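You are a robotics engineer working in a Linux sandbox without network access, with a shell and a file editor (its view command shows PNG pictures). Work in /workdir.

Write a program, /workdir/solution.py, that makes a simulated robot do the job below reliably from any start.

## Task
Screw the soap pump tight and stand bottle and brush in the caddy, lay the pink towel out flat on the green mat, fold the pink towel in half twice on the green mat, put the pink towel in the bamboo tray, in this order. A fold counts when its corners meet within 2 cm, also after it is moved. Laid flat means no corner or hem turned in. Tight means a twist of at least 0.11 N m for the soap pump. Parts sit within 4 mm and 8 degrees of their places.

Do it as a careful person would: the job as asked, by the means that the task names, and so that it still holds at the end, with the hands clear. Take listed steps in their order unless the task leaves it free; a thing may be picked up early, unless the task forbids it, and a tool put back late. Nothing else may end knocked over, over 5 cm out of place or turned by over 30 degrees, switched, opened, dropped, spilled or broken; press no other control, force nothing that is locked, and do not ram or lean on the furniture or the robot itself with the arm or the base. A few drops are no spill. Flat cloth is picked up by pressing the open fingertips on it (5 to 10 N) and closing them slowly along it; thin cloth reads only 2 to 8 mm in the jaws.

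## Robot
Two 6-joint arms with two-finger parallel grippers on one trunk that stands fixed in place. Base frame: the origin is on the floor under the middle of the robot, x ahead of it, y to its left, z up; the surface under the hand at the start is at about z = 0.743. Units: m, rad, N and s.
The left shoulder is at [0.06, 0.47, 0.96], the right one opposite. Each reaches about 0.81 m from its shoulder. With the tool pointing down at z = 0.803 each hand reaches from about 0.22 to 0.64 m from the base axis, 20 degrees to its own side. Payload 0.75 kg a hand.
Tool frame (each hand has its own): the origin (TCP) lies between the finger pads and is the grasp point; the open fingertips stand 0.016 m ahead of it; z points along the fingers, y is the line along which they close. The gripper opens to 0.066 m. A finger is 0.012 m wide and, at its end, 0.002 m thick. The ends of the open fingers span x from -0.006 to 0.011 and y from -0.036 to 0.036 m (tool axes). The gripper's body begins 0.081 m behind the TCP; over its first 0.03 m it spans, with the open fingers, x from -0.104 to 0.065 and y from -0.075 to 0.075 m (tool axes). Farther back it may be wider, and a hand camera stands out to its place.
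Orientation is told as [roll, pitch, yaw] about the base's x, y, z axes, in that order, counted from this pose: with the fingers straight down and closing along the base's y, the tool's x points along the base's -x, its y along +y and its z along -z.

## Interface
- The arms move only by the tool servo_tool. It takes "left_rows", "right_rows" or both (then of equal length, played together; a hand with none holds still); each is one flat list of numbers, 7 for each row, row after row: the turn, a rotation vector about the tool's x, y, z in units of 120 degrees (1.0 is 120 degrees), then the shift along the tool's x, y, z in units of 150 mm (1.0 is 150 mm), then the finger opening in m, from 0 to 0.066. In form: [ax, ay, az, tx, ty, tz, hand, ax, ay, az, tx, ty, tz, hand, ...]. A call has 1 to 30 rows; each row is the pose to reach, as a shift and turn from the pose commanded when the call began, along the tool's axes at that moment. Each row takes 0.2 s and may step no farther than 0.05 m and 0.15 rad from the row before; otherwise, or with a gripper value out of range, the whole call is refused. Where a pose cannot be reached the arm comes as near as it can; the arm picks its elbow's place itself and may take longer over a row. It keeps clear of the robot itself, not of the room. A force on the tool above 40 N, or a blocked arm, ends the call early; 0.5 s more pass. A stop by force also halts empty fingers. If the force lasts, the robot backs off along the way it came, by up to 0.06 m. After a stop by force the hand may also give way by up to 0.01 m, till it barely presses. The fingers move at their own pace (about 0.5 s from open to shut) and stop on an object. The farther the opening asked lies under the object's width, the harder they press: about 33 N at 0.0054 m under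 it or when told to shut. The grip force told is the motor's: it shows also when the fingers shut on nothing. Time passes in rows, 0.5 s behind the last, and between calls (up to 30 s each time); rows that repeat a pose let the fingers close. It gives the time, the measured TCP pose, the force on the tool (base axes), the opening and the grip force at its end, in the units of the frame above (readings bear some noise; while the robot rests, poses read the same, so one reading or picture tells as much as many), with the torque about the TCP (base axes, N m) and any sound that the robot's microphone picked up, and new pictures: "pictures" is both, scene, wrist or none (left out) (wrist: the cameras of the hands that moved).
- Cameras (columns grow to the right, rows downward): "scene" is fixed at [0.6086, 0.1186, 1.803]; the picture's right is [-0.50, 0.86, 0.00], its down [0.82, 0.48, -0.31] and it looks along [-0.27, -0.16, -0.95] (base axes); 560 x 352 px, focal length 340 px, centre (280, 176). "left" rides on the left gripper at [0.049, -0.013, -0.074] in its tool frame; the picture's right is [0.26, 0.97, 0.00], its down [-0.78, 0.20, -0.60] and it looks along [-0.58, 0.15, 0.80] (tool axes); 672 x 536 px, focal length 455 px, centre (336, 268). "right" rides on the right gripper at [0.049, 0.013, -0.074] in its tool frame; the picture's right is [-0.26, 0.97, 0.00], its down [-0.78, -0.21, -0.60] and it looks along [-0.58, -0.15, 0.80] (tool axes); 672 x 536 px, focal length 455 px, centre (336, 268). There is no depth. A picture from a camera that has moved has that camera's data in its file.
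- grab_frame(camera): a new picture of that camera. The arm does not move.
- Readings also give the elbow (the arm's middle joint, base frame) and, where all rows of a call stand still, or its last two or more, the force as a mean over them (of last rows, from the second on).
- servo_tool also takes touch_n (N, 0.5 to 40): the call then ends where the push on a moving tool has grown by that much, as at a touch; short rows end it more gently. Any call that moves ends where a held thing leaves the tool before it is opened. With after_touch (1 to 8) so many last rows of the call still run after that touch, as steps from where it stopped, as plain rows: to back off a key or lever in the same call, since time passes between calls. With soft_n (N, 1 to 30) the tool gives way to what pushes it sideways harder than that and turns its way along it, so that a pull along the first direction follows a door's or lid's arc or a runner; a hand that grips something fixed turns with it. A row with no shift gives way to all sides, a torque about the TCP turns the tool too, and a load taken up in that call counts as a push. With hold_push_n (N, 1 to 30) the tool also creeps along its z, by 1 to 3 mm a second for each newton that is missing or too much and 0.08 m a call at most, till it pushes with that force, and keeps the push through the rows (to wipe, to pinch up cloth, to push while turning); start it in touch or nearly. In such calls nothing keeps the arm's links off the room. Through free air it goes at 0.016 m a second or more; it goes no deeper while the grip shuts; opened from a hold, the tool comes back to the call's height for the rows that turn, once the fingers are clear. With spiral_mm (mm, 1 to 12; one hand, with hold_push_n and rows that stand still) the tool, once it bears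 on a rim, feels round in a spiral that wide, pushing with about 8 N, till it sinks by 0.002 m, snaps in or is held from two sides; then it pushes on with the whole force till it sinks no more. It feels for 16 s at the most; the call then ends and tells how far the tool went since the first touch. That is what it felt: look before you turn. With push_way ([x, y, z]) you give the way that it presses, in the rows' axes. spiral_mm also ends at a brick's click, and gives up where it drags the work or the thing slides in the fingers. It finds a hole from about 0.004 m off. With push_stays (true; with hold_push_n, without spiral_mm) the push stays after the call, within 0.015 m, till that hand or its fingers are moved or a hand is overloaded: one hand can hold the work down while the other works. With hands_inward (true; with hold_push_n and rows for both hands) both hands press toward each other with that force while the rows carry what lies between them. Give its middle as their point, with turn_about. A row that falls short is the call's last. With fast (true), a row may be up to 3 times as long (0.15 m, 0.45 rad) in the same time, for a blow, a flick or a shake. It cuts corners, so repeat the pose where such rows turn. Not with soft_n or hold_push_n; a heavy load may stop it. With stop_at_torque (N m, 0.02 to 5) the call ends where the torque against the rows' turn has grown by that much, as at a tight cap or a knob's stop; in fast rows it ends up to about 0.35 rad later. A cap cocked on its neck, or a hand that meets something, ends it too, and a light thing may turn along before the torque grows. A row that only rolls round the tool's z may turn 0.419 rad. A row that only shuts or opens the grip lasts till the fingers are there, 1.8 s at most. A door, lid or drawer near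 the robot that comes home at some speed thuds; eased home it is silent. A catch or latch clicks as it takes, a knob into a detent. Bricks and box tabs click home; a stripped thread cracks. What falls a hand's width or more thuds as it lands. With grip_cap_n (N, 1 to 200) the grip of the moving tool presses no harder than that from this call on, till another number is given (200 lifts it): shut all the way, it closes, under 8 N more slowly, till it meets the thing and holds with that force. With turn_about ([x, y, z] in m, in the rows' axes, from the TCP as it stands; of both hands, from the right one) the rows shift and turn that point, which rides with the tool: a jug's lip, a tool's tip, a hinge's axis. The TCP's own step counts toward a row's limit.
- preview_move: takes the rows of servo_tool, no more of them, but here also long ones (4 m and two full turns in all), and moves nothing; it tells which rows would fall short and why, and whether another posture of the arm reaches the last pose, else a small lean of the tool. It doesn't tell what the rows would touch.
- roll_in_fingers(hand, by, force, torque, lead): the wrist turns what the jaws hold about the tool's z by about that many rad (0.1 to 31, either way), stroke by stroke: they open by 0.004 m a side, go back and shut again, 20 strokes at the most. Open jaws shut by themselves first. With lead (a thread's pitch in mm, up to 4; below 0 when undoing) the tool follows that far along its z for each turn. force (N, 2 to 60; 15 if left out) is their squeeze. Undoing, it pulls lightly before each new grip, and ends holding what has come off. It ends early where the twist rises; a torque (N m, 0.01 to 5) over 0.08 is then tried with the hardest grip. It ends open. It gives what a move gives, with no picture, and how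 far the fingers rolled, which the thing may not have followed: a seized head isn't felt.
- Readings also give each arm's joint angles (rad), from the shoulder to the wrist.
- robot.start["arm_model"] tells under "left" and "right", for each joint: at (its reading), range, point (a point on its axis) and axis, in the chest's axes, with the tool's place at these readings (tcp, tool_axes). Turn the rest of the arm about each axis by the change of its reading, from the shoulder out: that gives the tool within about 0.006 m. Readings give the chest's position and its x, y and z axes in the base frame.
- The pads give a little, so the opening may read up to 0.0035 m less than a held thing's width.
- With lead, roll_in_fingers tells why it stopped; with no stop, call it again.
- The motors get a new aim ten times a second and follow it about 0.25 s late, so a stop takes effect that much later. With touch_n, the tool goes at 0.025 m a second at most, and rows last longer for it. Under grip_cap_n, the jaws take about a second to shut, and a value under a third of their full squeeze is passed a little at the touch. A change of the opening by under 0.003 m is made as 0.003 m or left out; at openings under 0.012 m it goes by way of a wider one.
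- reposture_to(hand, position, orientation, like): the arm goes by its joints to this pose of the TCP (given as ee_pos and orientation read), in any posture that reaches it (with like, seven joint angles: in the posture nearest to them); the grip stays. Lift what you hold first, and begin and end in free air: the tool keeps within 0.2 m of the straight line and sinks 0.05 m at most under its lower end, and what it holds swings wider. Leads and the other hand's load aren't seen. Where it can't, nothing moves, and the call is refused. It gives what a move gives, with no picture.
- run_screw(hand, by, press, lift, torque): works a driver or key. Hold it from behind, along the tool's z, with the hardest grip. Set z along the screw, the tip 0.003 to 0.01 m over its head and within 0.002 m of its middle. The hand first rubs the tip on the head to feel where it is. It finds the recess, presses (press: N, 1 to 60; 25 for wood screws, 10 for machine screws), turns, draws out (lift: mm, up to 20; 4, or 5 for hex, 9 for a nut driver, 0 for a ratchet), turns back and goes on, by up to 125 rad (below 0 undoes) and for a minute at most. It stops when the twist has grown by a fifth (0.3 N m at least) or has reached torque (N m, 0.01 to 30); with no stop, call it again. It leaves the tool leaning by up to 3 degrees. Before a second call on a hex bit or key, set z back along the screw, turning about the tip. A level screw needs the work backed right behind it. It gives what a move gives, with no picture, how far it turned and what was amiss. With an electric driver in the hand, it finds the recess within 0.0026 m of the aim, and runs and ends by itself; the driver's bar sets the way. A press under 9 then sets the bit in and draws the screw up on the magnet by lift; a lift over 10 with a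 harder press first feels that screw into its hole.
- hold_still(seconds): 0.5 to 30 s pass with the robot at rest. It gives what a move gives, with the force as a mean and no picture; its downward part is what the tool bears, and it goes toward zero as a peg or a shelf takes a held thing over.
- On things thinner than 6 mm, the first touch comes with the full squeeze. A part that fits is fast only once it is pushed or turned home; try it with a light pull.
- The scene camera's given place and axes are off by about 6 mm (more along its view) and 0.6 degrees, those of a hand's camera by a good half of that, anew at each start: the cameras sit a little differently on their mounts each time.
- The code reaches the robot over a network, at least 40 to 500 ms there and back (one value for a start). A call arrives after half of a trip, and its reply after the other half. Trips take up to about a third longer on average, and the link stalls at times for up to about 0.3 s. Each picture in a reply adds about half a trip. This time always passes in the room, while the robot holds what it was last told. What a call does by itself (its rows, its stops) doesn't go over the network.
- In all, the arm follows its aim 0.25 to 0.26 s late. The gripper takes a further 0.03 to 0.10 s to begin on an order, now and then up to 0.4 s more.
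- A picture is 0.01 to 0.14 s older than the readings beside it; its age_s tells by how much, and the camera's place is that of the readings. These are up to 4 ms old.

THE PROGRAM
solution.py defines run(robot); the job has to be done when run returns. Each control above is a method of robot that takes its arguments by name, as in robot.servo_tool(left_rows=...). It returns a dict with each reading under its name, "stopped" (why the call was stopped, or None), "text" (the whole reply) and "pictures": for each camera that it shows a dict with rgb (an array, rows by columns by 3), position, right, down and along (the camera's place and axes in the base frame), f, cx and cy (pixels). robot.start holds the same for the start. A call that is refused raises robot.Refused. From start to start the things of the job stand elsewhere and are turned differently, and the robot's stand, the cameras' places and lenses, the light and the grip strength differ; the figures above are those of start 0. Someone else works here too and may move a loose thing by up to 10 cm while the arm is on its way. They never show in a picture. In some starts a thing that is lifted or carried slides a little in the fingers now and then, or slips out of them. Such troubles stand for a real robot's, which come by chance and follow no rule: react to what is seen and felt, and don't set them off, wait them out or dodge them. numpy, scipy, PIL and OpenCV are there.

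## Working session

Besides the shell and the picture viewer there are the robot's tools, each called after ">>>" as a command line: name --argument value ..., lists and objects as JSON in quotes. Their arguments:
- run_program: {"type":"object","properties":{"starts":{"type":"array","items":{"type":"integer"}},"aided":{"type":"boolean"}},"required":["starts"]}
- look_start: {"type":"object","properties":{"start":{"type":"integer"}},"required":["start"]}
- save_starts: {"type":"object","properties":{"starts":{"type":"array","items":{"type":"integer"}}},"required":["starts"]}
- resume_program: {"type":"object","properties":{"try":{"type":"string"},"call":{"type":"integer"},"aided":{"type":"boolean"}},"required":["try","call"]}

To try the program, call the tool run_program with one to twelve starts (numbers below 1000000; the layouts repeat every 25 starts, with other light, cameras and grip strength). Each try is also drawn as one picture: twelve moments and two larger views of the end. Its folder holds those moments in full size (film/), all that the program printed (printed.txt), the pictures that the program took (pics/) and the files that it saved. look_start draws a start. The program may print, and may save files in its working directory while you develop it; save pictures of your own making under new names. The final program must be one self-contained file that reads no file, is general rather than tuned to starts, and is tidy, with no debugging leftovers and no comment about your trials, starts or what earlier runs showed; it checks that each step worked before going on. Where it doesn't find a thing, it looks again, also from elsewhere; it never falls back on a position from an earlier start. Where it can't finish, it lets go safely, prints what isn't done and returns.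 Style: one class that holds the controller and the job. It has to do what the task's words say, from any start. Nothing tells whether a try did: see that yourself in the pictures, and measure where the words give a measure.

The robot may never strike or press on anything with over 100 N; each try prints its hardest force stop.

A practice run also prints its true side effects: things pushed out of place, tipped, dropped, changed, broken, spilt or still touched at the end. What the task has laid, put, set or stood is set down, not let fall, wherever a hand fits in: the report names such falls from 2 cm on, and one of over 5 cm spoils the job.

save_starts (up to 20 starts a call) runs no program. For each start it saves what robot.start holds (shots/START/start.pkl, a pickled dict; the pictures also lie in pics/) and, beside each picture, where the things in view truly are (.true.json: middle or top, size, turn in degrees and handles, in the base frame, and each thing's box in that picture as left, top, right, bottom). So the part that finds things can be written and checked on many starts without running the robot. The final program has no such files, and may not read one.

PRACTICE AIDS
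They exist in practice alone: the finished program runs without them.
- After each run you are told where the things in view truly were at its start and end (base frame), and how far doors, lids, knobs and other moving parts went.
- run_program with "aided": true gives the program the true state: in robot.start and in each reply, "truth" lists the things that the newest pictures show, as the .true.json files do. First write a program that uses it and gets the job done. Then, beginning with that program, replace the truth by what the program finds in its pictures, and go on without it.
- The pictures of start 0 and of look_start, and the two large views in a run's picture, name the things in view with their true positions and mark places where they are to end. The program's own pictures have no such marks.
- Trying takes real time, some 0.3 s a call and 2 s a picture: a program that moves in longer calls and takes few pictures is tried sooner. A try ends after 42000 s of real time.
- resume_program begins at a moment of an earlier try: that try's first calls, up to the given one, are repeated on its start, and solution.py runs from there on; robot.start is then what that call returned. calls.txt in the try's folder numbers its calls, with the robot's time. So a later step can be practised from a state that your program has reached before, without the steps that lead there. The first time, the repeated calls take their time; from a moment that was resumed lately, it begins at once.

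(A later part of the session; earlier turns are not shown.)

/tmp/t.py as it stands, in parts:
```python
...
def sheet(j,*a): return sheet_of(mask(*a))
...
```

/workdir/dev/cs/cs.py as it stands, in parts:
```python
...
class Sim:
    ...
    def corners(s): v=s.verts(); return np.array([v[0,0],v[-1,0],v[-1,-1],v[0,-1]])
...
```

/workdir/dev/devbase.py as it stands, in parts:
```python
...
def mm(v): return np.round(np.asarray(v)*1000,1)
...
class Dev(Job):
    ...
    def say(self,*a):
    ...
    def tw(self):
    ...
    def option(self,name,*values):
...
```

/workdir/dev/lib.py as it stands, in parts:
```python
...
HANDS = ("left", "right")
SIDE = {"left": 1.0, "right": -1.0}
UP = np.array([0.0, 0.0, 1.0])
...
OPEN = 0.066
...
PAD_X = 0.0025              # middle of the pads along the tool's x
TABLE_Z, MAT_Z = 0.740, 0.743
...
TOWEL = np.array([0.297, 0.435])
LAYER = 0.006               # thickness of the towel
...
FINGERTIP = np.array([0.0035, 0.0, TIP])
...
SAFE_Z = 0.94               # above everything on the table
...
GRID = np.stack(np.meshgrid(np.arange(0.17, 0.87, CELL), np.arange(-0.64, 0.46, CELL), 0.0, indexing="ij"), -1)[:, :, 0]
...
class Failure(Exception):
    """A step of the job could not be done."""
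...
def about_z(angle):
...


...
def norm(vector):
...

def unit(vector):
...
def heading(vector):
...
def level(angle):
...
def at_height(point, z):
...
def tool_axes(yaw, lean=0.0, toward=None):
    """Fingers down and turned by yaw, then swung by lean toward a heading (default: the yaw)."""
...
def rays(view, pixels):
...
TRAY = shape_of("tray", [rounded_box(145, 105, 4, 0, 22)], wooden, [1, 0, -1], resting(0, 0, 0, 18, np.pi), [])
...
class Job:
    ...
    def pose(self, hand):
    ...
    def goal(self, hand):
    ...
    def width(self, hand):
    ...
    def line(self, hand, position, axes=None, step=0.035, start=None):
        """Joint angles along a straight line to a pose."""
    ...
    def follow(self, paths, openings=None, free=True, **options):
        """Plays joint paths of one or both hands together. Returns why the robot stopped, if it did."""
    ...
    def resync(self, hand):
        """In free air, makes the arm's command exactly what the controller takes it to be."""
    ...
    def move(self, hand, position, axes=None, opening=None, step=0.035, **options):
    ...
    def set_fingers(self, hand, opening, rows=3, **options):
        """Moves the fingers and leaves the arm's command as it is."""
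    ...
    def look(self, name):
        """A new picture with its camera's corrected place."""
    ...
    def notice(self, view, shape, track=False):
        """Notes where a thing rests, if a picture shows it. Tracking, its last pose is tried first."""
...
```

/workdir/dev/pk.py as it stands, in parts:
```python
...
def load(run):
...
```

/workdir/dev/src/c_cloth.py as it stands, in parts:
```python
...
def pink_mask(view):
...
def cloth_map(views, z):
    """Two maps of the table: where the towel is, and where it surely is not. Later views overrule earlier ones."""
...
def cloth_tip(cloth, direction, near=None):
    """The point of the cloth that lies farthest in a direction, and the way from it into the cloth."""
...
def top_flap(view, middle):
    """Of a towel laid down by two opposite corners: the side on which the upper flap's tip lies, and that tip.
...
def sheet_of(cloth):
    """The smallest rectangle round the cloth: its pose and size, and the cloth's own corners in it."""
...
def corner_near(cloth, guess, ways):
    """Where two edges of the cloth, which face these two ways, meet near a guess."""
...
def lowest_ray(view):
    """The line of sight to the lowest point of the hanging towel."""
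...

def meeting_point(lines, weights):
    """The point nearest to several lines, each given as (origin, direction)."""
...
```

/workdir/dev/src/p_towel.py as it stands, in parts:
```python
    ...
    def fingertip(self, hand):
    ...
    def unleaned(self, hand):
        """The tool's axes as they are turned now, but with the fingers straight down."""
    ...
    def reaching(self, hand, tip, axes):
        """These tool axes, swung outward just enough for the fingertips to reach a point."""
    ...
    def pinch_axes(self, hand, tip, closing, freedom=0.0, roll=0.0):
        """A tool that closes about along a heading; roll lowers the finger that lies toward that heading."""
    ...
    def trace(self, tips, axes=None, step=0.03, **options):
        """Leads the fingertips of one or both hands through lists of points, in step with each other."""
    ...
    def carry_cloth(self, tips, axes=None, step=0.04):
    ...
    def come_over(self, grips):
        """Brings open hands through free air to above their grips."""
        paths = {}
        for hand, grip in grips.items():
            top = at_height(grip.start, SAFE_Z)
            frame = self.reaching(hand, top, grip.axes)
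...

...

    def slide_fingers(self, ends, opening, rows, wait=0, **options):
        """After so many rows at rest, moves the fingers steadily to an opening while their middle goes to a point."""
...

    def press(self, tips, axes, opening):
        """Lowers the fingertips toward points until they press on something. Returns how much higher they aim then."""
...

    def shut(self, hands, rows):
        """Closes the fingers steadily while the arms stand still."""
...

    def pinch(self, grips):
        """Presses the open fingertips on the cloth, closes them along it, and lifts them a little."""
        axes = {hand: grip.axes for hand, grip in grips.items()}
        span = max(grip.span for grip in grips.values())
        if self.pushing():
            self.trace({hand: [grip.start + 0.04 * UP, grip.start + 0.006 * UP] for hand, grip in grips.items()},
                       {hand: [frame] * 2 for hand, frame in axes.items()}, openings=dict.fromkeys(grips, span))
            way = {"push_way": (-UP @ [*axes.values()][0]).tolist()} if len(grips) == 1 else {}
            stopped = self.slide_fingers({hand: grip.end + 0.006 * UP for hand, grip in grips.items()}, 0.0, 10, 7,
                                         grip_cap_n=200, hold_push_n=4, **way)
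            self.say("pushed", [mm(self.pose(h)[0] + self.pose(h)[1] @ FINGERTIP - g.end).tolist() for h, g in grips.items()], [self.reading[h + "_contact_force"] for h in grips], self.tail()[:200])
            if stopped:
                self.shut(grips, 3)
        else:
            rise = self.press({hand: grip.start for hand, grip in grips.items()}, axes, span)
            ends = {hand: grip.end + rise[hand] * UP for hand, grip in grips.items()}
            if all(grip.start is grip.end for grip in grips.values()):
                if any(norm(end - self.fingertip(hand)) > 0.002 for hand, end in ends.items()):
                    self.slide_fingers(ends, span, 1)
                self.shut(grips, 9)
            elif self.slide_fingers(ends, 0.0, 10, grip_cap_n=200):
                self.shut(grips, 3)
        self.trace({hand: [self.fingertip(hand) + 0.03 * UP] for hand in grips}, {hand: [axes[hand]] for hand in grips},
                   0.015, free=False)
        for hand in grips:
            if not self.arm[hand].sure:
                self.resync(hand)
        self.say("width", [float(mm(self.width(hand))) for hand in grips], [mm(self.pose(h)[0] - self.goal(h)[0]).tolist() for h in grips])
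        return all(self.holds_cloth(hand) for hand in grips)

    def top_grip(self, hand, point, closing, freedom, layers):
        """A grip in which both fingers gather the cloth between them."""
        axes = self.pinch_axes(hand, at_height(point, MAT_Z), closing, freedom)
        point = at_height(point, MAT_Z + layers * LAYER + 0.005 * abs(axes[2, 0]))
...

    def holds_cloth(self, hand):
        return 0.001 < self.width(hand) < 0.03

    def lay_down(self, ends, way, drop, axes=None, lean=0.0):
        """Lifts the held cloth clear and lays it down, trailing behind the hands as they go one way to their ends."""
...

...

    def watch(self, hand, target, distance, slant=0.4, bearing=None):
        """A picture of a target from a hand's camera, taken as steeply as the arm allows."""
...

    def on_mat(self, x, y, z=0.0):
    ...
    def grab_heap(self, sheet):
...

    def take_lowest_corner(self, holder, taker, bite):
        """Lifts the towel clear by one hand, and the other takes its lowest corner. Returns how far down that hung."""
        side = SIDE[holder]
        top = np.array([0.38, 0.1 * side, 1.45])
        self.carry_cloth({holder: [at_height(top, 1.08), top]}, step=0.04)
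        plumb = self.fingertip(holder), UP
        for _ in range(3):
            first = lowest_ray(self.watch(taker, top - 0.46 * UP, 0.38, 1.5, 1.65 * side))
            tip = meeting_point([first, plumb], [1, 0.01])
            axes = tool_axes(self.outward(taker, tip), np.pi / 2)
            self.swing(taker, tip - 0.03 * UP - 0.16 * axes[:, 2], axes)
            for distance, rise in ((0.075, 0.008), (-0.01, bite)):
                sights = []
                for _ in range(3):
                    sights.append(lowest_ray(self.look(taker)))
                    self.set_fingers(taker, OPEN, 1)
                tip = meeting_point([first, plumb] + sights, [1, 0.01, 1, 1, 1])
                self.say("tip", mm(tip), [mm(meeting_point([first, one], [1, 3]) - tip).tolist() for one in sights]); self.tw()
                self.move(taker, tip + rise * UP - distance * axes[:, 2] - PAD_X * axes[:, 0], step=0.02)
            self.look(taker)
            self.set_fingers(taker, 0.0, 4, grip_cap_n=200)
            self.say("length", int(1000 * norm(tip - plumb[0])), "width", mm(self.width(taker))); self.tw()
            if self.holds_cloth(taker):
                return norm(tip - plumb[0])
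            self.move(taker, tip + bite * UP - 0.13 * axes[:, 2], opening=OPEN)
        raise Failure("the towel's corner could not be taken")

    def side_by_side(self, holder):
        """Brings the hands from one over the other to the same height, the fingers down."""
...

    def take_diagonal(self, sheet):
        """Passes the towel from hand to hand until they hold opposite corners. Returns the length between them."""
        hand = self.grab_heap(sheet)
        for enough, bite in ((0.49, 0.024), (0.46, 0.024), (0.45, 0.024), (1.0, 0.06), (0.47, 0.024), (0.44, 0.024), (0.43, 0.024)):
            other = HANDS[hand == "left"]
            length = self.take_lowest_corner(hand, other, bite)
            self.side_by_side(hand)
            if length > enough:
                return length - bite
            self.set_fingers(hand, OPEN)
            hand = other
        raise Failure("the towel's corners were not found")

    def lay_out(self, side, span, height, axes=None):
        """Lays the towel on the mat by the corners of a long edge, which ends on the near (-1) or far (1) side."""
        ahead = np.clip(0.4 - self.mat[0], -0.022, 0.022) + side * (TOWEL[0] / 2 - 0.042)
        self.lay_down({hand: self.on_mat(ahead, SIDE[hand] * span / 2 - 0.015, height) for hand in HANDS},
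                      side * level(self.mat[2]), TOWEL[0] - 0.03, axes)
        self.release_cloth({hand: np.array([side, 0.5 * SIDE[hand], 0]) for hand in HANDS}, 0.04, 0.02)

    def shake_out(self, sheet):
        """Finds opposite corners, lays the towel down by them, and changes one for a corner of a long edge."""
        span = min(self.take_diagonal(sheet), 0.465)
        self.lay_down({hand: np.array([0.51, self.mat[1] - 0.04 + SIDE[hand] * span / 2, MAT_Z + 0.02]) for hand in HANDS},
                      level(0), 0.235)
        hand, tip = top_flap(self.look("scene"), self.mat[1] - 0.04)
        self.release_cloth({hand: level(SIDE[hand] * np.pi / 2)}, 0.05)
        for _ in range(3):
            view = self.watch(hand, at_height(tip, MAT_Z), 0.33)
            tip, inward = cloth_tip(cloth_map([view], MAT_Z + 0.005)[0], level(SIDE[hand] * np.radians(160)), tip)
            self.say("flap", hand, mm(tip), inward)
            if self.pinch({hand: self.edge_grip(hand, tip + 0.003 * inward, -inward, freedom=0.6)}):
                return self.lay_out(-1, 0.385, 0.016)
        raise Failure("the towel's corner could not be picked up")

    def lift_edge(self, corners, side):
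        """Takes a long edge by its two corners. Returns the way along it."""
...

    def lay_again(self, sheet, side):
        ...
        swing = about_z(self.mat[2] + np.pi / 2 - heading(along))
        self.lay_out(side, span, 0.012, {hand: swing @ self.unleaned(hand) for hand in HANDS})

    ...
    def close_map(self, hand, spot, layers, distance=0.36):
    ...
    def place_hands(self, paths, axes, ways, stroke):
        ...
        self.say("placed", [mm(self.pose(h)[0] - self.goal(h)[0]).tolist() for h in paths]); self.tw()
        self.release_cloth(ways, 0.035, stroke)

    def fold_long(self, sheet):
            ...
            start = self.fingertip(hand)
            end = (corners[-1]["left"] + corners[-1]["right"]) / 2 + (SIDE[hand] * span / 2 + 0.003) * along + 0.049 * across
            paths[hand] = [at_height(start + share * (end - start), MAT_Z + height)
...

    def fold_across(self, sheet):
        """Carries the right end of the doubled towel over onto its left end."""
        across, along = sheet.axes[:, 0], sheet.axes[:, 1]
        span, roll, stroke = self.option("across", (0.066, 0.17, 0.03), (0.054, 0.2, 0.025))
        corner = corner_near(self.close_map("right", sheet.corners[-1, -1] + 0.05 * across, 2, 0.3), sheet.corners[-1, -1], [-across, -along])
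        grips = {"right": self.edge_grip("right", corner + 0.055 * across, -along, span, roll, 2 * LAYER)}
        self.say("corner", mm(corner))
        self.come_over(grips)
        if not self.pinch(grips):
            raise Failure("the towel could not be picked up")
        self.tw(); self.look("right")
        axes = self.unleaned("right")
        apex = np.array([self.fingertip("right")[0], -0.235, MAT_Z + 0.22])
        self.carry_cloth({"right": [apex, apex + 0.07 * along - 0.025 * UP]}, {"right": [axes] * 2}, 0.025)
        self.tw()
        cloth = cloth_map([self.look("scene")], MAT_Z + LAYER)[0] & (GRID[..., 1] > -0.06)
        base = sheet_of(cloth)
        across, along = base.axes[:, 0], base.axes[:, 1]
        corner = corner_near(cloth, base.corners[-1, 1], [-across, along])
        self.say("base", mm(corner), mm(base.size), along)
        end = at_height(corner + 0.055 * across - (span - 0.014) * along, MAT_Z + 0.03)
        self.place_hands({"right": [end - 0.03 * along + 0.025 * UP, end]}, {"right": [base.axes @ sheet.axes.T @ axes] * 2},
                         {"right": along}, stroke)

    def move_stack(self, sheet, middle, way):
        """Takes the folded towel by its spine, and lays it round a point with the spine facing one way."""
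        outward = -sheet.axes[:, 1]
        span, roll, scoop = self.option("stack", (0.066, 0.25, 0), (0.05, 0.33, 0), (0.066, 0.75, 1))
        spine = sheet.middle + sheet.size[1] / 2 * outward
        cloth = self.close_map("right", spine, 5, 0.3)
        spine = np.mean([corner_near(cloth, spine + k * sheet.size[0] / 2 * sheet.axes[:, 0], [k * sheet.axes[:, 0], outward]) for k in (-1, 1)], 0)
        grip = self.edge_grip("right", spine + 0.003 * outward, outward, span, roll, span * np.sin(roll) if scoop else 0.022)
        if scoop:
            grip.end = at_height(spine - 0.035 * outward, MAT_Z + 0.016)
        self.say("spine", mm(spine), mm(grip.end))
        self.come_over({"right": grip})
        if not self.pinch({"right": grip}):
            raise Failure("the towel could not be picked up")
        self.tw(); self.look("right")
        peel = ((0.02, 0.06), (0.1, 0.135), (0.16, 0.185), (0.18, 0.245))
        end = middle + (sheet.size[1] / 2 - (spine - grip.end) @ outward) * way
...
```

View /workdir/dev/m1.png

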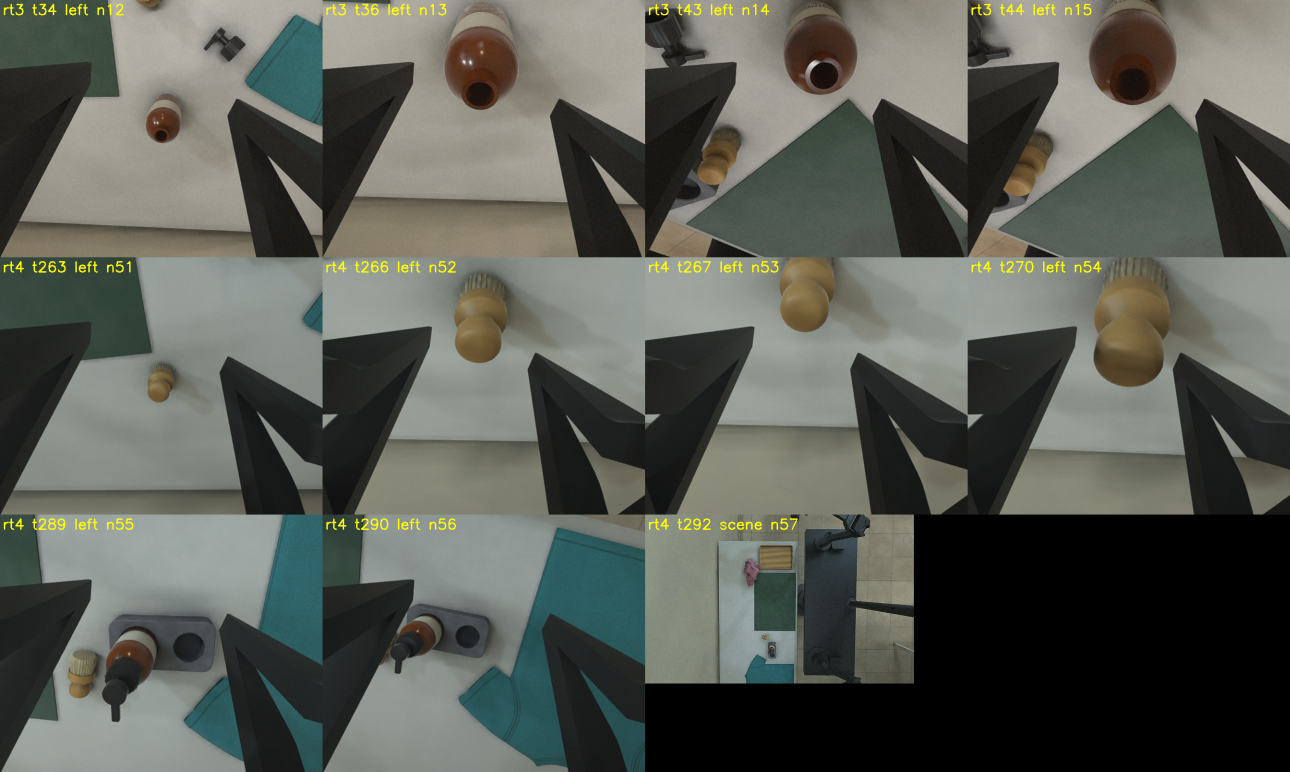

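```bash
cd /workdir/runs; grep -H -E "slipped|left the tool" 01[4-9]*/log.txt 02*/log.txt 2>/dev/null | cut -c1-170 | head -30; echo; grep -c "\] grip " 01[4-9]*/log.txt 02*/log.txt | grep -v ":0"; python3 - <<'E'
import sys; sys.path.insert(0,"/workdir/dev")
from pk import *
v=load('021_start4')[55]
print([t for t in v.truth if 'brush' in t['name']])
E
```

```text
016_start0/log.txt:[ 31.8] left 24 at [497.3 339.2 876.9] err [176.5 340.7  65.2] F [4.5, -0.9, 1.4] w 9.8 stopped in row 5 (left hand): the held thing left the tool; the
016_start0/log.txt:[ 31.8] FAIL the soap bottle slipped from the fingers
016_start36/log.txt:[127.0] roll 3.14 z [324.7  -0.2 869.4] w 0.0 F [0.0, 1.3, -0.2] T [0.04, 0.1, 0.01] stopped in row 13 (left hand): the held thing left the tool; the 
017_start100/log.txt:[624.3] left 12 at [384.1 195.  764.4] err [ 2.  -1.   5.6] F [-3.1, 2.2, 4.8] w 31.4 stopped in row 4 (right hand): the held thing left the tool; th
017_start100/log.txt:[624.3] right 12 at [ 404.9 -190.2  763.6] err [2.  1.3 5.2] F [5.5, 3.9, 5.3] w 32.4 stopped in row 4 (right hand): the held thing left the tool; th
017_start102/log.txt:[ 92.8] left 6 at [ 354.3   53.1 1048. ] err [  5.6  -3.6 -18.5] F [7.0, -11.0, 5.9] w 0.0 stopped in row 6 (left hand): the held thing left the tool
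017_start102/log.txt:[ 92.8] RETRY the towel slipped from the fingers
017_start102/log.txt:[200.6] left 12 at [362.7  29.  764.3] err [-0.1 -2.9  5.1] F [2.5, -4.2, 3.2] w 37.1 stopped in row 3 (left hand): the held thing left the tool; the
017_start103/log.txt:[107.2] right 12 at [ 402.5 -112.3  766.6] err [1.2 3.3 5.8] F [-0.2, -0.1, 2.9] w 15.0 stopped in row 7 (right hand): the held thing left the tool; 
017_start103/log.txt:[253.6] left 12 at [425.  138.6 763.2] err [1.2 0.2 4.8] F [0.3, -0.1, 3.0] w 35.9 stopped in row 3 (right hand): the held thing left the tool; the c
017_start103/log.txt:[253.6] right 12 at [ 414.8 -190.2  763.2] err [ 1.1 -0.6  4.8] F [4.6, 3.0, 5.5] w 35.9 stopped in row 3 (right hand): the held thing left the tool;
017_start104/log.txt:[143.2] left 15 at [ 593.3  151.2 1082.9] err [-0.   0.9 -1.4] F [-13.1, 7.2, -7.1] w 0.0 stopped in row 16 (left hand): the held thing left the tool
017_start104/log.txt:[143.2] right 15 at [ 593.4 -219.8 1083.4] err [ 1.3 -4.1 -2. ] F [7.3, 2.9, 3.9] w 4.0 stopped in row 16 (left hand): the held thing left the tool; 
017_start104/log.txt:[143.2] RETRY the towel slipped from the fingers
017_start104/log.txt:[277.0] left 12 at [387.7  90.9 763. ] err [ 3.1 -1.9  5.1] F [-2.2, 3.9, 2.8] w 31.9 stopped in row 4 (left hand): the held thing left the tool; the
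017_start104/log.txt:[895.4] right 12 at [345.8 -13.6 761.8] err [0.8 1.4 4.4] F [7.0, 10.7, 2.7] w 30.6 stopped in row 4 (right hand): the held thing left the tool; the 
017_start104/log.txt:[987.4] left 12 at [421.  175.4 763. ] err [ 2.9 -3.3  5.1] F [1.0, -0.3, 3.9] w 25.9 stopped in row 5 (right hand): the held thing left the tool; th
017_start104/log.txt:[987.4] right 12 at [ 435.7 -204.9  762.8] err [1.9 4.1 5.6] F [-0.6, 0.1, 3.2] w 26.2 stopped in row 5 (right hand): the held thing left the tool; t
017_start105/log.txt:[226.9] right 12 at [381.1 -39.7 765.4] err [0.7 4.6 4.5] F [-0.5, -1.3, 4.5] w 30.7 stopped in row 4 (right hand): the held thing left the tool; the
017_start105/log.txt:[404.2] left 12 at [395.1 177.3 764.5] err [-0.4 -1.7  4.8] F [0.7, -0.5, 6.0] w 37.0 stopped in row 3 (left hand): the held thing left the tool; the
017_start105/log.txt:[404.2] right 12 at [ 407.2 -209.6  764.2] err [ 1.3 -0.6  5. ] F [-2.3, -2.6, 2.7] w 38.4 stopped in row 3 (left hand): the held thing left the tool
017_start106/log.txt:[252.7] left 12 at [384.2 140.7 762.7] err [ 1.9 -2.1  5.2] F [-2.7, 2.3, 4.6] w 42.9 stopped in row 2 (right hand): the held thing left the tool; th
017_start106/log.txt:[252.7] right 12 at [ 371.5 -183.7  764.2] err [0.8 1.3 5.4] F [-1.6, -1.6, 5.4] w 42.0 stopped in row 2 (right hand): the held thing left the tool; 
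017_start106/log.txt:[254.3] left 2 at [384.5 138.7 809.2] err [ 0.2 -1.9 16.5] F [-1.7, 1.8, 0.1] w 0.0 stopped in row 2 (left hand): the held thing left the tool; the c
017_start106/log.txt:[254.3] right 2 at [ 376.4 -179.4  808.3] err [ 4.8  4.1 14.2] F [-0.8, 0.2, 0.3] w 0.0 stopped in row 2 (left hand): the held thing left the tool; t
017_start107/log.txt:[310.3] right 12 at [355.3 -85.4 765.2] err [0.3 1.3 4.6] F [1.6, 1.3, 3.8] w 8.3 stopped in row 9 (right hand): the held thing left the tool; the co
017_start107/log.txt:[440.9] left 12 at [382.7 179.1 762.9] err [ 0.2 -3.9  5.3] F [-1.7, 1.2, 4.0] w 42.1 stopped in row 2 (left hand): the held thing left the tool; the
017_start107/log.txt:[440.9] right 12 at [ 378.3 -143.   764.8] err [2.4 1.9 5.1] F [-0.1, -1.7, 3.4] w 42.9 stopped in row 2 (left hand): the held thing left the tool; t
020_start104/log.txt:[176.3] left 12 at [343.1  42.1 762.4] err [-11.3   1.9   2.6] F [-3.7, 4.0, 1.6] w 16.0 stopped in row 7 (left hand): the held thing left the tool; 
020_start105/log.txt:[267.6] RETRY the towel slipped from the fingers

015_start0/log.txt:2
015_start11/log.txt:2
015_start2/log.txt:2
015_start36/log.txt:3
015_start9/log.txt:2
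016_start0/log.txt:1
016_start1/log.txt:11
016_start11/log.txt:2
016_start2/log.txt:11
016_start36/log.txt:3
016_start9/log.txt:11
017_start0/log.txt:7
017_start1/log.txt:4
017_start36/log.txt:9
017_start9/log.txt:9
020_start0/log.txt:6
020_start1/log.txt:7
020_start9/log.txt:5
021_start4/log.txt:6
021_start6/log.txt:6
[{'name': 'nail brush', 'centre': [0.512, 0.31, 0.759], 'size': [0.038, 0.038, 0.066], 'yaw': 80.0, 'tilt': 90, 'foot_top_z': [0.732, 0.786]}]
```

```bash
cd /workdir/dev; cp src/p_towel.py old_towel6.py; cat ed.py; python3 - <<'E'
p='src/p_towel.py'; s=open(p).read()
def between(a,b,new):
    global s
    i=s.index(a); k=s.index(b,i); s=s[:i]+new+s[k:]
def sub(a,b):
    global s
    assert s.count(a)==1,(s.count(a),a); s=s.replace(a,b)

between("    def slide_fingers(","    def press(",'''    def slide_fingers(self, middles, opening, **options):
        """Moves the fingers steadily to an opening while their middle goes through points, one for each row."""
        paths, openings = {}, {}
        for hand, points in middles.items():
            arm, axes = self.arm[hand], self.reaching(hand, points[-1], self.goal(hand)[1])
            paths[hand] = [self.line(hand, point - axes @ FINGERTIP, axes)[-1] for point in [*points, points[-1], points[-1]]]
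            openings[hand] = np.r_[np.linspace(arm.opening, opening, len(points) + 1)[1:], opening, opening]
        return self.follow(paths, openings, free=False, **options)

''')
between("    def pinch(self","    def holds_cloth",'''    def pinch(self, grips):
        """Presses the open fingertips on the cloth, closes them along it, and lifts them a little."""
        axes = {hand: grip.axes for hand, grip in grips.items()}
        span = max(grip.span for grip in grips.values())
        rise = self.press({hand: grip.middles[0] for hand, grip in grips.items()}, axes, span)
        stopped = self.slide_fingers({hand: grip.middles[1:] + rise[hand] * UP for hand, grip in grips.items()},
                                     0.0 if len(grip_rows := [*grips.values()][0].middles) > 2 else span, grip_cap_n=200)
        if stopped or len(grip_rows) == 2:
            self.shut(grips, 3 if stopped else 9)
        self.trace({hand: [self.fingertip(hand) + grip.lift] for hand, grip in grips.items()},
                   {hand: [axes[hand]] for hand in grips}, 0.015, free=False)
        for hand in grips:
            if not self.arm[hand].sure:
                self.resync(hand)
        self.say("width", [float(mm(self.width(hand))) for hand in grips], [mm(self.pose(h)[0] - self.goal(h)[0]).tolist() for h in grips])
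        return all(self.holds_cloth(hand) for hand in grips)

    def top_grip(self, hand, point, closing, freedom, layers):
        """A grip in which both fingers gather the cloth between them."""
        axes = self.pinch_axes(hand, at_height(point, MAT_Z), closing, freedom)
        point = at_height(point, MAT_Z + layers * LAYER + 0.005 * abs(axes[2, 0]))
        return SimpleNamespace(middles=np.array([point, point]), axes=axes, span=0.054, lift=0.03 * UP)

    def edge_grip(self, hand, edge, outward, span=0.054, roll=0.1, height=0.005, freedom=0.0):
        """A grip in which one finger holds the cloth down to a height while the other sweeps its edge up against it."""
        edge = at_height(edge, MAT_Z)
        axes = self.pinch_axes(hand, edge - 0.035 * outward, heading(outward), freedom, roll)
        across = axes[:, 1] * np.sign(axes[:, 1] @ outward)
        inner = at_height(edge + 0.006 * unit(at_height(across, 0)) - span * across, MAT_Z + 0.005 * abs(axes[2, 0]))
        middles = [inner + opening / 2 * across + max(height, -opening * across[2]) * UP for opening in np.linspace(span, 0, 11)]
        return SimpleNamespace(middles=np.array(middles), axes=axes, span=span, lift=0.03 * (UP - outward))

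''')
sub("top = at_height(grip.start, SAFE_Z)","top = at_height(grip.middles[0], SAFE_Z)")
between("    def lay_down(","    def watch(",'''    def lay_down(self, ends, way, drop, axes=None):
        """Lifts the held cloth, which hangs down by a drop, and lays it down behind the hands as they go one way to their ends."""
        axes = axes or {hand: self.unleaned(hand) for hand in ends}
        starts = {hand: at_height(end - (drop + 0.055) * way, MAT_Z + drop + 0.02) for hand, end in ends.items()}
        self.carry_cloth({hand: [at_height(self.fingertip(hand), start[2] + 0.03), start + 0.035 * UP, start]
                          for hand, start in starts.items()}, {hand: [self.unleaned(hand), axes[hand], axes[hand]] for hand in ends})
        self.tw()
        self.carry_cloth({hand: [starts[hand] + 0.07 * way - 0.04 * UP, end - 0.03 * way + 0.02 * UP, end]
                          for hand, end in ends.items()}, {hand: [axes[hand]] * 3 for hand in ends}, 0.025)
        self.tw()

    def release_cloth(self, ways, opening, stroke=0.0):
        """Opens the hands so that the finger on one side moves away and the other follows by a stroke, and lifts them."""
        across = {hand: at_height(self.goal(hand)[1][:, 1], 0) for hand in ways}
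        shifts = np.linspace(0, opening / 2 + stroke, 6)[1:, None]
        self.slide_fingers({hand: self.fingertip(hand) + shifts * np.sign(across[hand] @ way) * across[hand]
                            for hand, way in ways.items()}, opening)
        self.rise(*ways)

''')
between("    def take_lowest_corner(","    def side_by_side",'''    def take_lowest_corner(self, holder, taker, bite):
        """Lifts the towel clear by one hand, and the other takes its lowest corner from below. Returns how far down that hung."""
        side = SIDE[holder]
        top = np.array([0.38, 0.1 * side, 1.45])
        self.carry_cloth({holder: [at_height(top, 1.08), top]}, step=0.045)
        plumb = self.fingertip(holder), UP
        for aside in (0.0, -0.5, 0.4):
            first = lowest_ray(self.watch(taker, top - 0.46 * UP, 0.38, 1.5, 1.65 * side))
            tip = meeting_point([first, plumb], [1, 0.01])
            axes = tool_axes(self.outward(taker, tip) + aside * side, np.pi / 2)
            self.swing(taker, tip - 0.03 * UP - 0.16 * axes[:, 2], axes)
            tip = meeting_point([first, plumb, lowest_ray(self.look(taker))], [1, 0.01, 3])
            self.move(taker, tip - 0.015 * UP - 0.075 * axes[:, 2], step=0.025)
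            view = self.look(taker)
            tip = meeting_point([first, plumb, lowest_ray(view)], [1, 0.01, 3])
            aim = hanging_middle(view, tip, axes[:, 2], bite) + 0.012 * axes[:, 2] - PAD_X * axes[:, 0]
            self.say("tip", mm(tip), mm(aim - tip)); self.tw()
            path = self.line(taker, aim - 0.015 * UP, step=0.025)
            self.follow({taker: path + path[-1:] + self.line(taker, aim + bite * UP, step=0.014, start=path[-1])})
            self.look(taker)
            self.set_fingers(taker, 0.0, 4, grip_cap_n=200)
            self.say("length", int(1000 * norm(tip - plumb[0])), "width", mm(self.width(taker))); self.tw()
            if self.holds_cloth(taker):
                return norm(tip - plumb[0])
            self.move(taker, tip - 0.13 * axes[:, 2], opening=OPEN)
        raise Failure("the towel's corner could not be taken")

''')
between("    def take_diagonal(","    def lift_edge",'''    def take_diagonal(self, sheet):
        """Passes the towel from hand to hand until they hold opposite corners. Returns the span that makes it taut."""
        hand, span = self.grab_heap(sheet), 0.465
        for enough, bite in ((0.49, 0.024), (0.455, 0.024), (0.45, 0.024), (1.0, 0.06), (1.0, 0.024), (0.45, 0.024), (0.43, 0.024)):
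            other = HANDS[hand == "left"]
            length = self.take_lowest_corner(hand, other, bite)
            self.side_by_side(hand)
            if length > enough:
                return span
            self.set_fingers(hand, OPEN)
            hand, span = other, 0.487
        raise Failure("the towel's corners were not found")

    def lay_out(self, side, span, height, drop, axes=None):
        """Lays the towel on the mat by the corners of a long edge, which ends on the near (-1) or far (1) side."""
        ahead = np.clip(0.4 - self.mat[0], -0.02, 0.02) + side * (drop - TOWEL[0] / 2)
        self.lay_down({hand: self.on_mat(ahead, SIDE[hand] * span / 2 - 0.01, height) for hand in HANDS},
                      side * level(self.mat[2]), drop, axes)
        self.release_cloth({hand: np.array([side, 0.5 * SIDE[hand], 0]) for hand in HANDS}, 0.04, 0.02)

    def shake_out(self, sheet):
        """Finds opposite corners, lays the towel down by them, and changes one for a corner of a long edge."""
        span, middle = self.take_diagonal(sheet), self.mat[1] - 0.03
        self.lay_down({hand: np.array([0.51, middle + SIDE[hand] * span / 2, MAT_Z + 0.02]) for hand in HANDS}, level(0), 0.25)
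        hand, tip = top_flap(self.look("scene"), middle)
        self.release_cloth({hand: level(SIDE[hand] * np.pi / 2)}, 0.05)
        for _ in range(3):
            view = self.watch(hand, at_height(tip, MAT_Z), 0.33)
            tip, inward = cloth_tip(cloth_map([view], MAT_Z + 0.005)[0], level(SIDE[hand] * np.radians(160)), tip)
            self.say("flap", hand, mm(tip), inward)
            if self.pinch({hand: self.edge_grip(hand, tip + 0.003 * inward, -inward, freedom=0.6)}):
                return self.lay_out(-1, 0.39, 0.016, 0.278)
        raise Failure("the towel's corner could not be picked up")

''')
sub("self.lay_out(side, span, 0.012, {hand","self.lay_out(side, span, 0.012, 0.255, {hand")
sub("(SIDE[hand] * span / 2 + 0.003) * along + 0.049 * across","(SIDE[hand] * span / 2 - 0.004) * along + 0.047 * across")
i=s.index("    def fold_across(")
s=s[:i]+'''    def fold_across(self, sheet):
        """Carries the left end of the doubled towel over onto its right end."""
        across, along = sheet.axes[:, 0], sheet.axes[:, 1]
        span, roll, height = self.option("across", (0.054, 0.2, 0.011), (0.062, 0.28, 0.008), (0.046, 0.3, 0.008))
        corner = corner_near(self.close_map("left", sheet.corners[-1, 1] + 0.05 * across, 2, 0.3), sheet.corners[-1, 1], [-across, along])
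        grips = {"left": self.edge_grip("left", corner + 0.055 * across, along, span, roll, height)}
        self.say("corner", mm(corner))
        self.come_over(grips)
        if not self.pinch(grips):
            raise Failure("the towel could not be picked up")
        self.tw(); self.look("left")
        axes = self.unleaned("left")
        apex = np.array([self.fingertip("left")[0], 0.235, MAT_Z + 0.22])
        self.carry_cloth({"left": [at_height(self.fingertip("left"), MAT_Z + 0.14), apex, apex - 0.06 * along - 0.02 * UP]}, {"left": [axes] * 3}, 0.025)
        self.tw()
        cloth = cloth_map([self.look("scene")], MAT_Z + LAYER)[0] & (GRID[..., 1] < 0.06)
        base, bite = sheet_of(cloth), (corner - grips["left"].middles[-1]) @ along
        across, along = base.axes[:, 0], base.axes[:, 1]
        corner = corner_near(cloth, base.corners[-1, -1], [-across, -along])
        self.say("base", mm(corner), mm(base.size), along)
        end = at_height(corner + 0.055 * across + (bite - 0.004) * along, MAT_Z + 0.028)
        self.place_hands({"left": [end + 0.03 * along + 0.025 * UP, end]}, {"left": [base.axes @ sheet.axes.T @ axes] * 2},
                         {"left": -along}, 0.027)

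    def move_stack(self, sheet, middle, way):
        """Takes the folded towel by its open end, and lays it round a point with that end facing one way."""
        across, outward = sheet.axes[:, 0], -sheet.axes[:, 1]
        span, roll, height = self.option("stack", (0.066, 0.4, 0.014), (0.066, 0.58, 0.016), (0.066, 0.3, 0.012))
        corner = corner_near(self.close_map("right", sheet.corners[-1, -1] + 0.05 * across, 3, 0.3), sheet.corners[-1, -1], [-across, outward])
        grip = self.edge_grip("right", corner + 0.06 * across + 0.002 * outward, outward, span, roll, height)
        self.say("corner", mm(corner), mm(grip.middles[-1]))
        self.come_over({"right": grip})
        if not self.pinch({"right": grip}):
            raise Failure("the towel could not be picked up")
        self.tw(); self.look("right")
        swing = about_z(heading(way) - heading(outward))
        here, axes = grip.middles[-1], swing @ grip.axes
        end = at_height(middle + swing @ (here - sheet.middle) + 0.008 * way, middle[2] + 0.026)
        self.carry_cloth({"right": [at_height(here - back * outward, MAT_Z + rise) for back, rise in ((0.12, 0.15), (0.15, 0.24))]},
                         {"right": [grip.axes] * 2}, 0.025)
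        self.tw()
        self.carry_cloth({"right": [at_height(end - 0.18 * way, MAT_Z + 0.24)]}, {"right": [axes]}, 0.025)
        self.tw()
        self.place_hands({"right": [at_height(end - 0.175 * way, MAT_Z + 0.185), end - 0.03 * way + 0.02 * UP, end]},
                         {"right": [axes] * 3}, {"right": way}, 0.025)

    def stow(self, sheet):
        if not self.notice(self.look("scene"), TRAY):
            raise Failure("the tray was not found")
        floor, frame = self.things[TRAY.name]
        self.move_stack(sheet, floor + 0.006 * UP, frame[:, 0] * np.sign(frame[0, 0]))
'''
sub('''        self.release_cloth(ways, 0.035, stroke)''','''        self.release_cloth(ways, max(map(self.width, ways)) + 0.03, stroke)''')
open(p,'w').write(s)

p='src/c_cloth.py'; s=open(p).read()
sub('''def meeting_point(''','''def hanging_middle(view, tip, way, height):
    """The hanging towel's tip, shifted across a way of approach toward the middle of the cloth within a height over it."""
    ray = rays(view, np.argwhere(pink_mask(view))[::7, ::-1])
    offsets = view.position + ray * ((tip - view.position) @ way / (ray @ way))[:, None] - tip
    across = np.cross(way, UP)
    aside = np.r_[0, offsets[(offsets[:, 2] < height) & (norm(offsets) < 0.07)] @ across]
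    return tip + np.clip(aside.mean(), -0.016, 0.016) * across


def meeting_point(''')
open(p,'w').write(s)
E
grep -n "release_cloth\|slide_fingers" src/*.py
```

```text
def sub(f,*pairs):
    s=open(f).read()
    for a,b in pairs:
        assert a in s,(f,a)
        s=s.replace(a,b)
    open(f,'w').write(s)
def between(f,a,b,new):
    s=open(f).read(); i=s.index(a); k=s.index(b,i+1) if b else len(s)
    open(f,'w').write(s[:i]+new+s[k:])
src/p_towel.py:80:    def slide_fingers(self, middles, opening, **options):
src/p_towel.py:122:        stopped = self.slide_fingers({hand: grip.middles[1:] + rise[hand] * UP for hand, grip in grips.items()},
src/p_towel.py:163:    def release_cloth(self, ways, opening, stroke=0.0):
src/p_towel.py:167:        self.slide_fingers({hand: self.fingertip(hand) + shifts * np.sign(across[hand] @ way) * across[hand]
src/p_towel.py:280:        self.release_cloth({hand: np.array([side, 0.5 * SIDE[hand], 0]) for hand in HANDS}, 0.04, 0.02)
src/p_towel.py:287:        self.release_cloth({hand: level(SIDE[hand] * np.pi / 2)}, 0.05)
src/p_towel.py:341:            self.release_cloth({hand: SIDE[hand] * level(np.pi / 2) for hand in holding}, OPEN)
src/p_towel.py:354:        self.release_cloth(ways, max(map(self.width, ways)) + 0.03, stroke)
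```

```bash
cd /workdir/dev; ls; ls src exp; wc -l src/*; cat build.sh
```

```text
__pycache__
base.py
build.sh
cal
cal_poses.pkl
calib.py
cs
design.py
devbase.py
ed.py
exp
fing.py
gen_cal.py
kin.py
lib.py
m1.png
m2.png
mock.py
mont.py
old_towel.py
old_towel5.py
old_towel6.py
pk.py
src
t1.py
t2.py
t3.py
t4.py
t5.py
exp:
cal.py
pin.py
pm1.py
pm2.py
pm3.py
tw1.py
tw2.py
tw3.py
tw4.py
tw5.py
tw6.py

src:
a_head.py
b_things.py
c_cloth.py
j_motion.py
m_things.py
p_towel.py
   302 src/a_head.py
   235 src/b_things.py
   141 src/c_cloth.py
   334 src/j_motion.py
   455 src/m_things.py
   426 src/p_towel.py
  1893 total
#!/bin/bash
# build.sh [experiment]  -> solution.py
cd /workdir/dev
for f in /workdir/runs/*/cal_*.pkl; do [ -f "$f" ] && cp -n "$f" cal/$(basename $f | sed 's/^cal_//'); done
cat src/[a-y]_*.py > lib.py
if [ -n "$1" ]; then cat lib.py devbase.py exp/$1.py > ../solution.py; else cat lib.py src/z_run.py > ../solution.py; fi
python3 -m py_compile ../solution.py && echo built $1 $(date)
```

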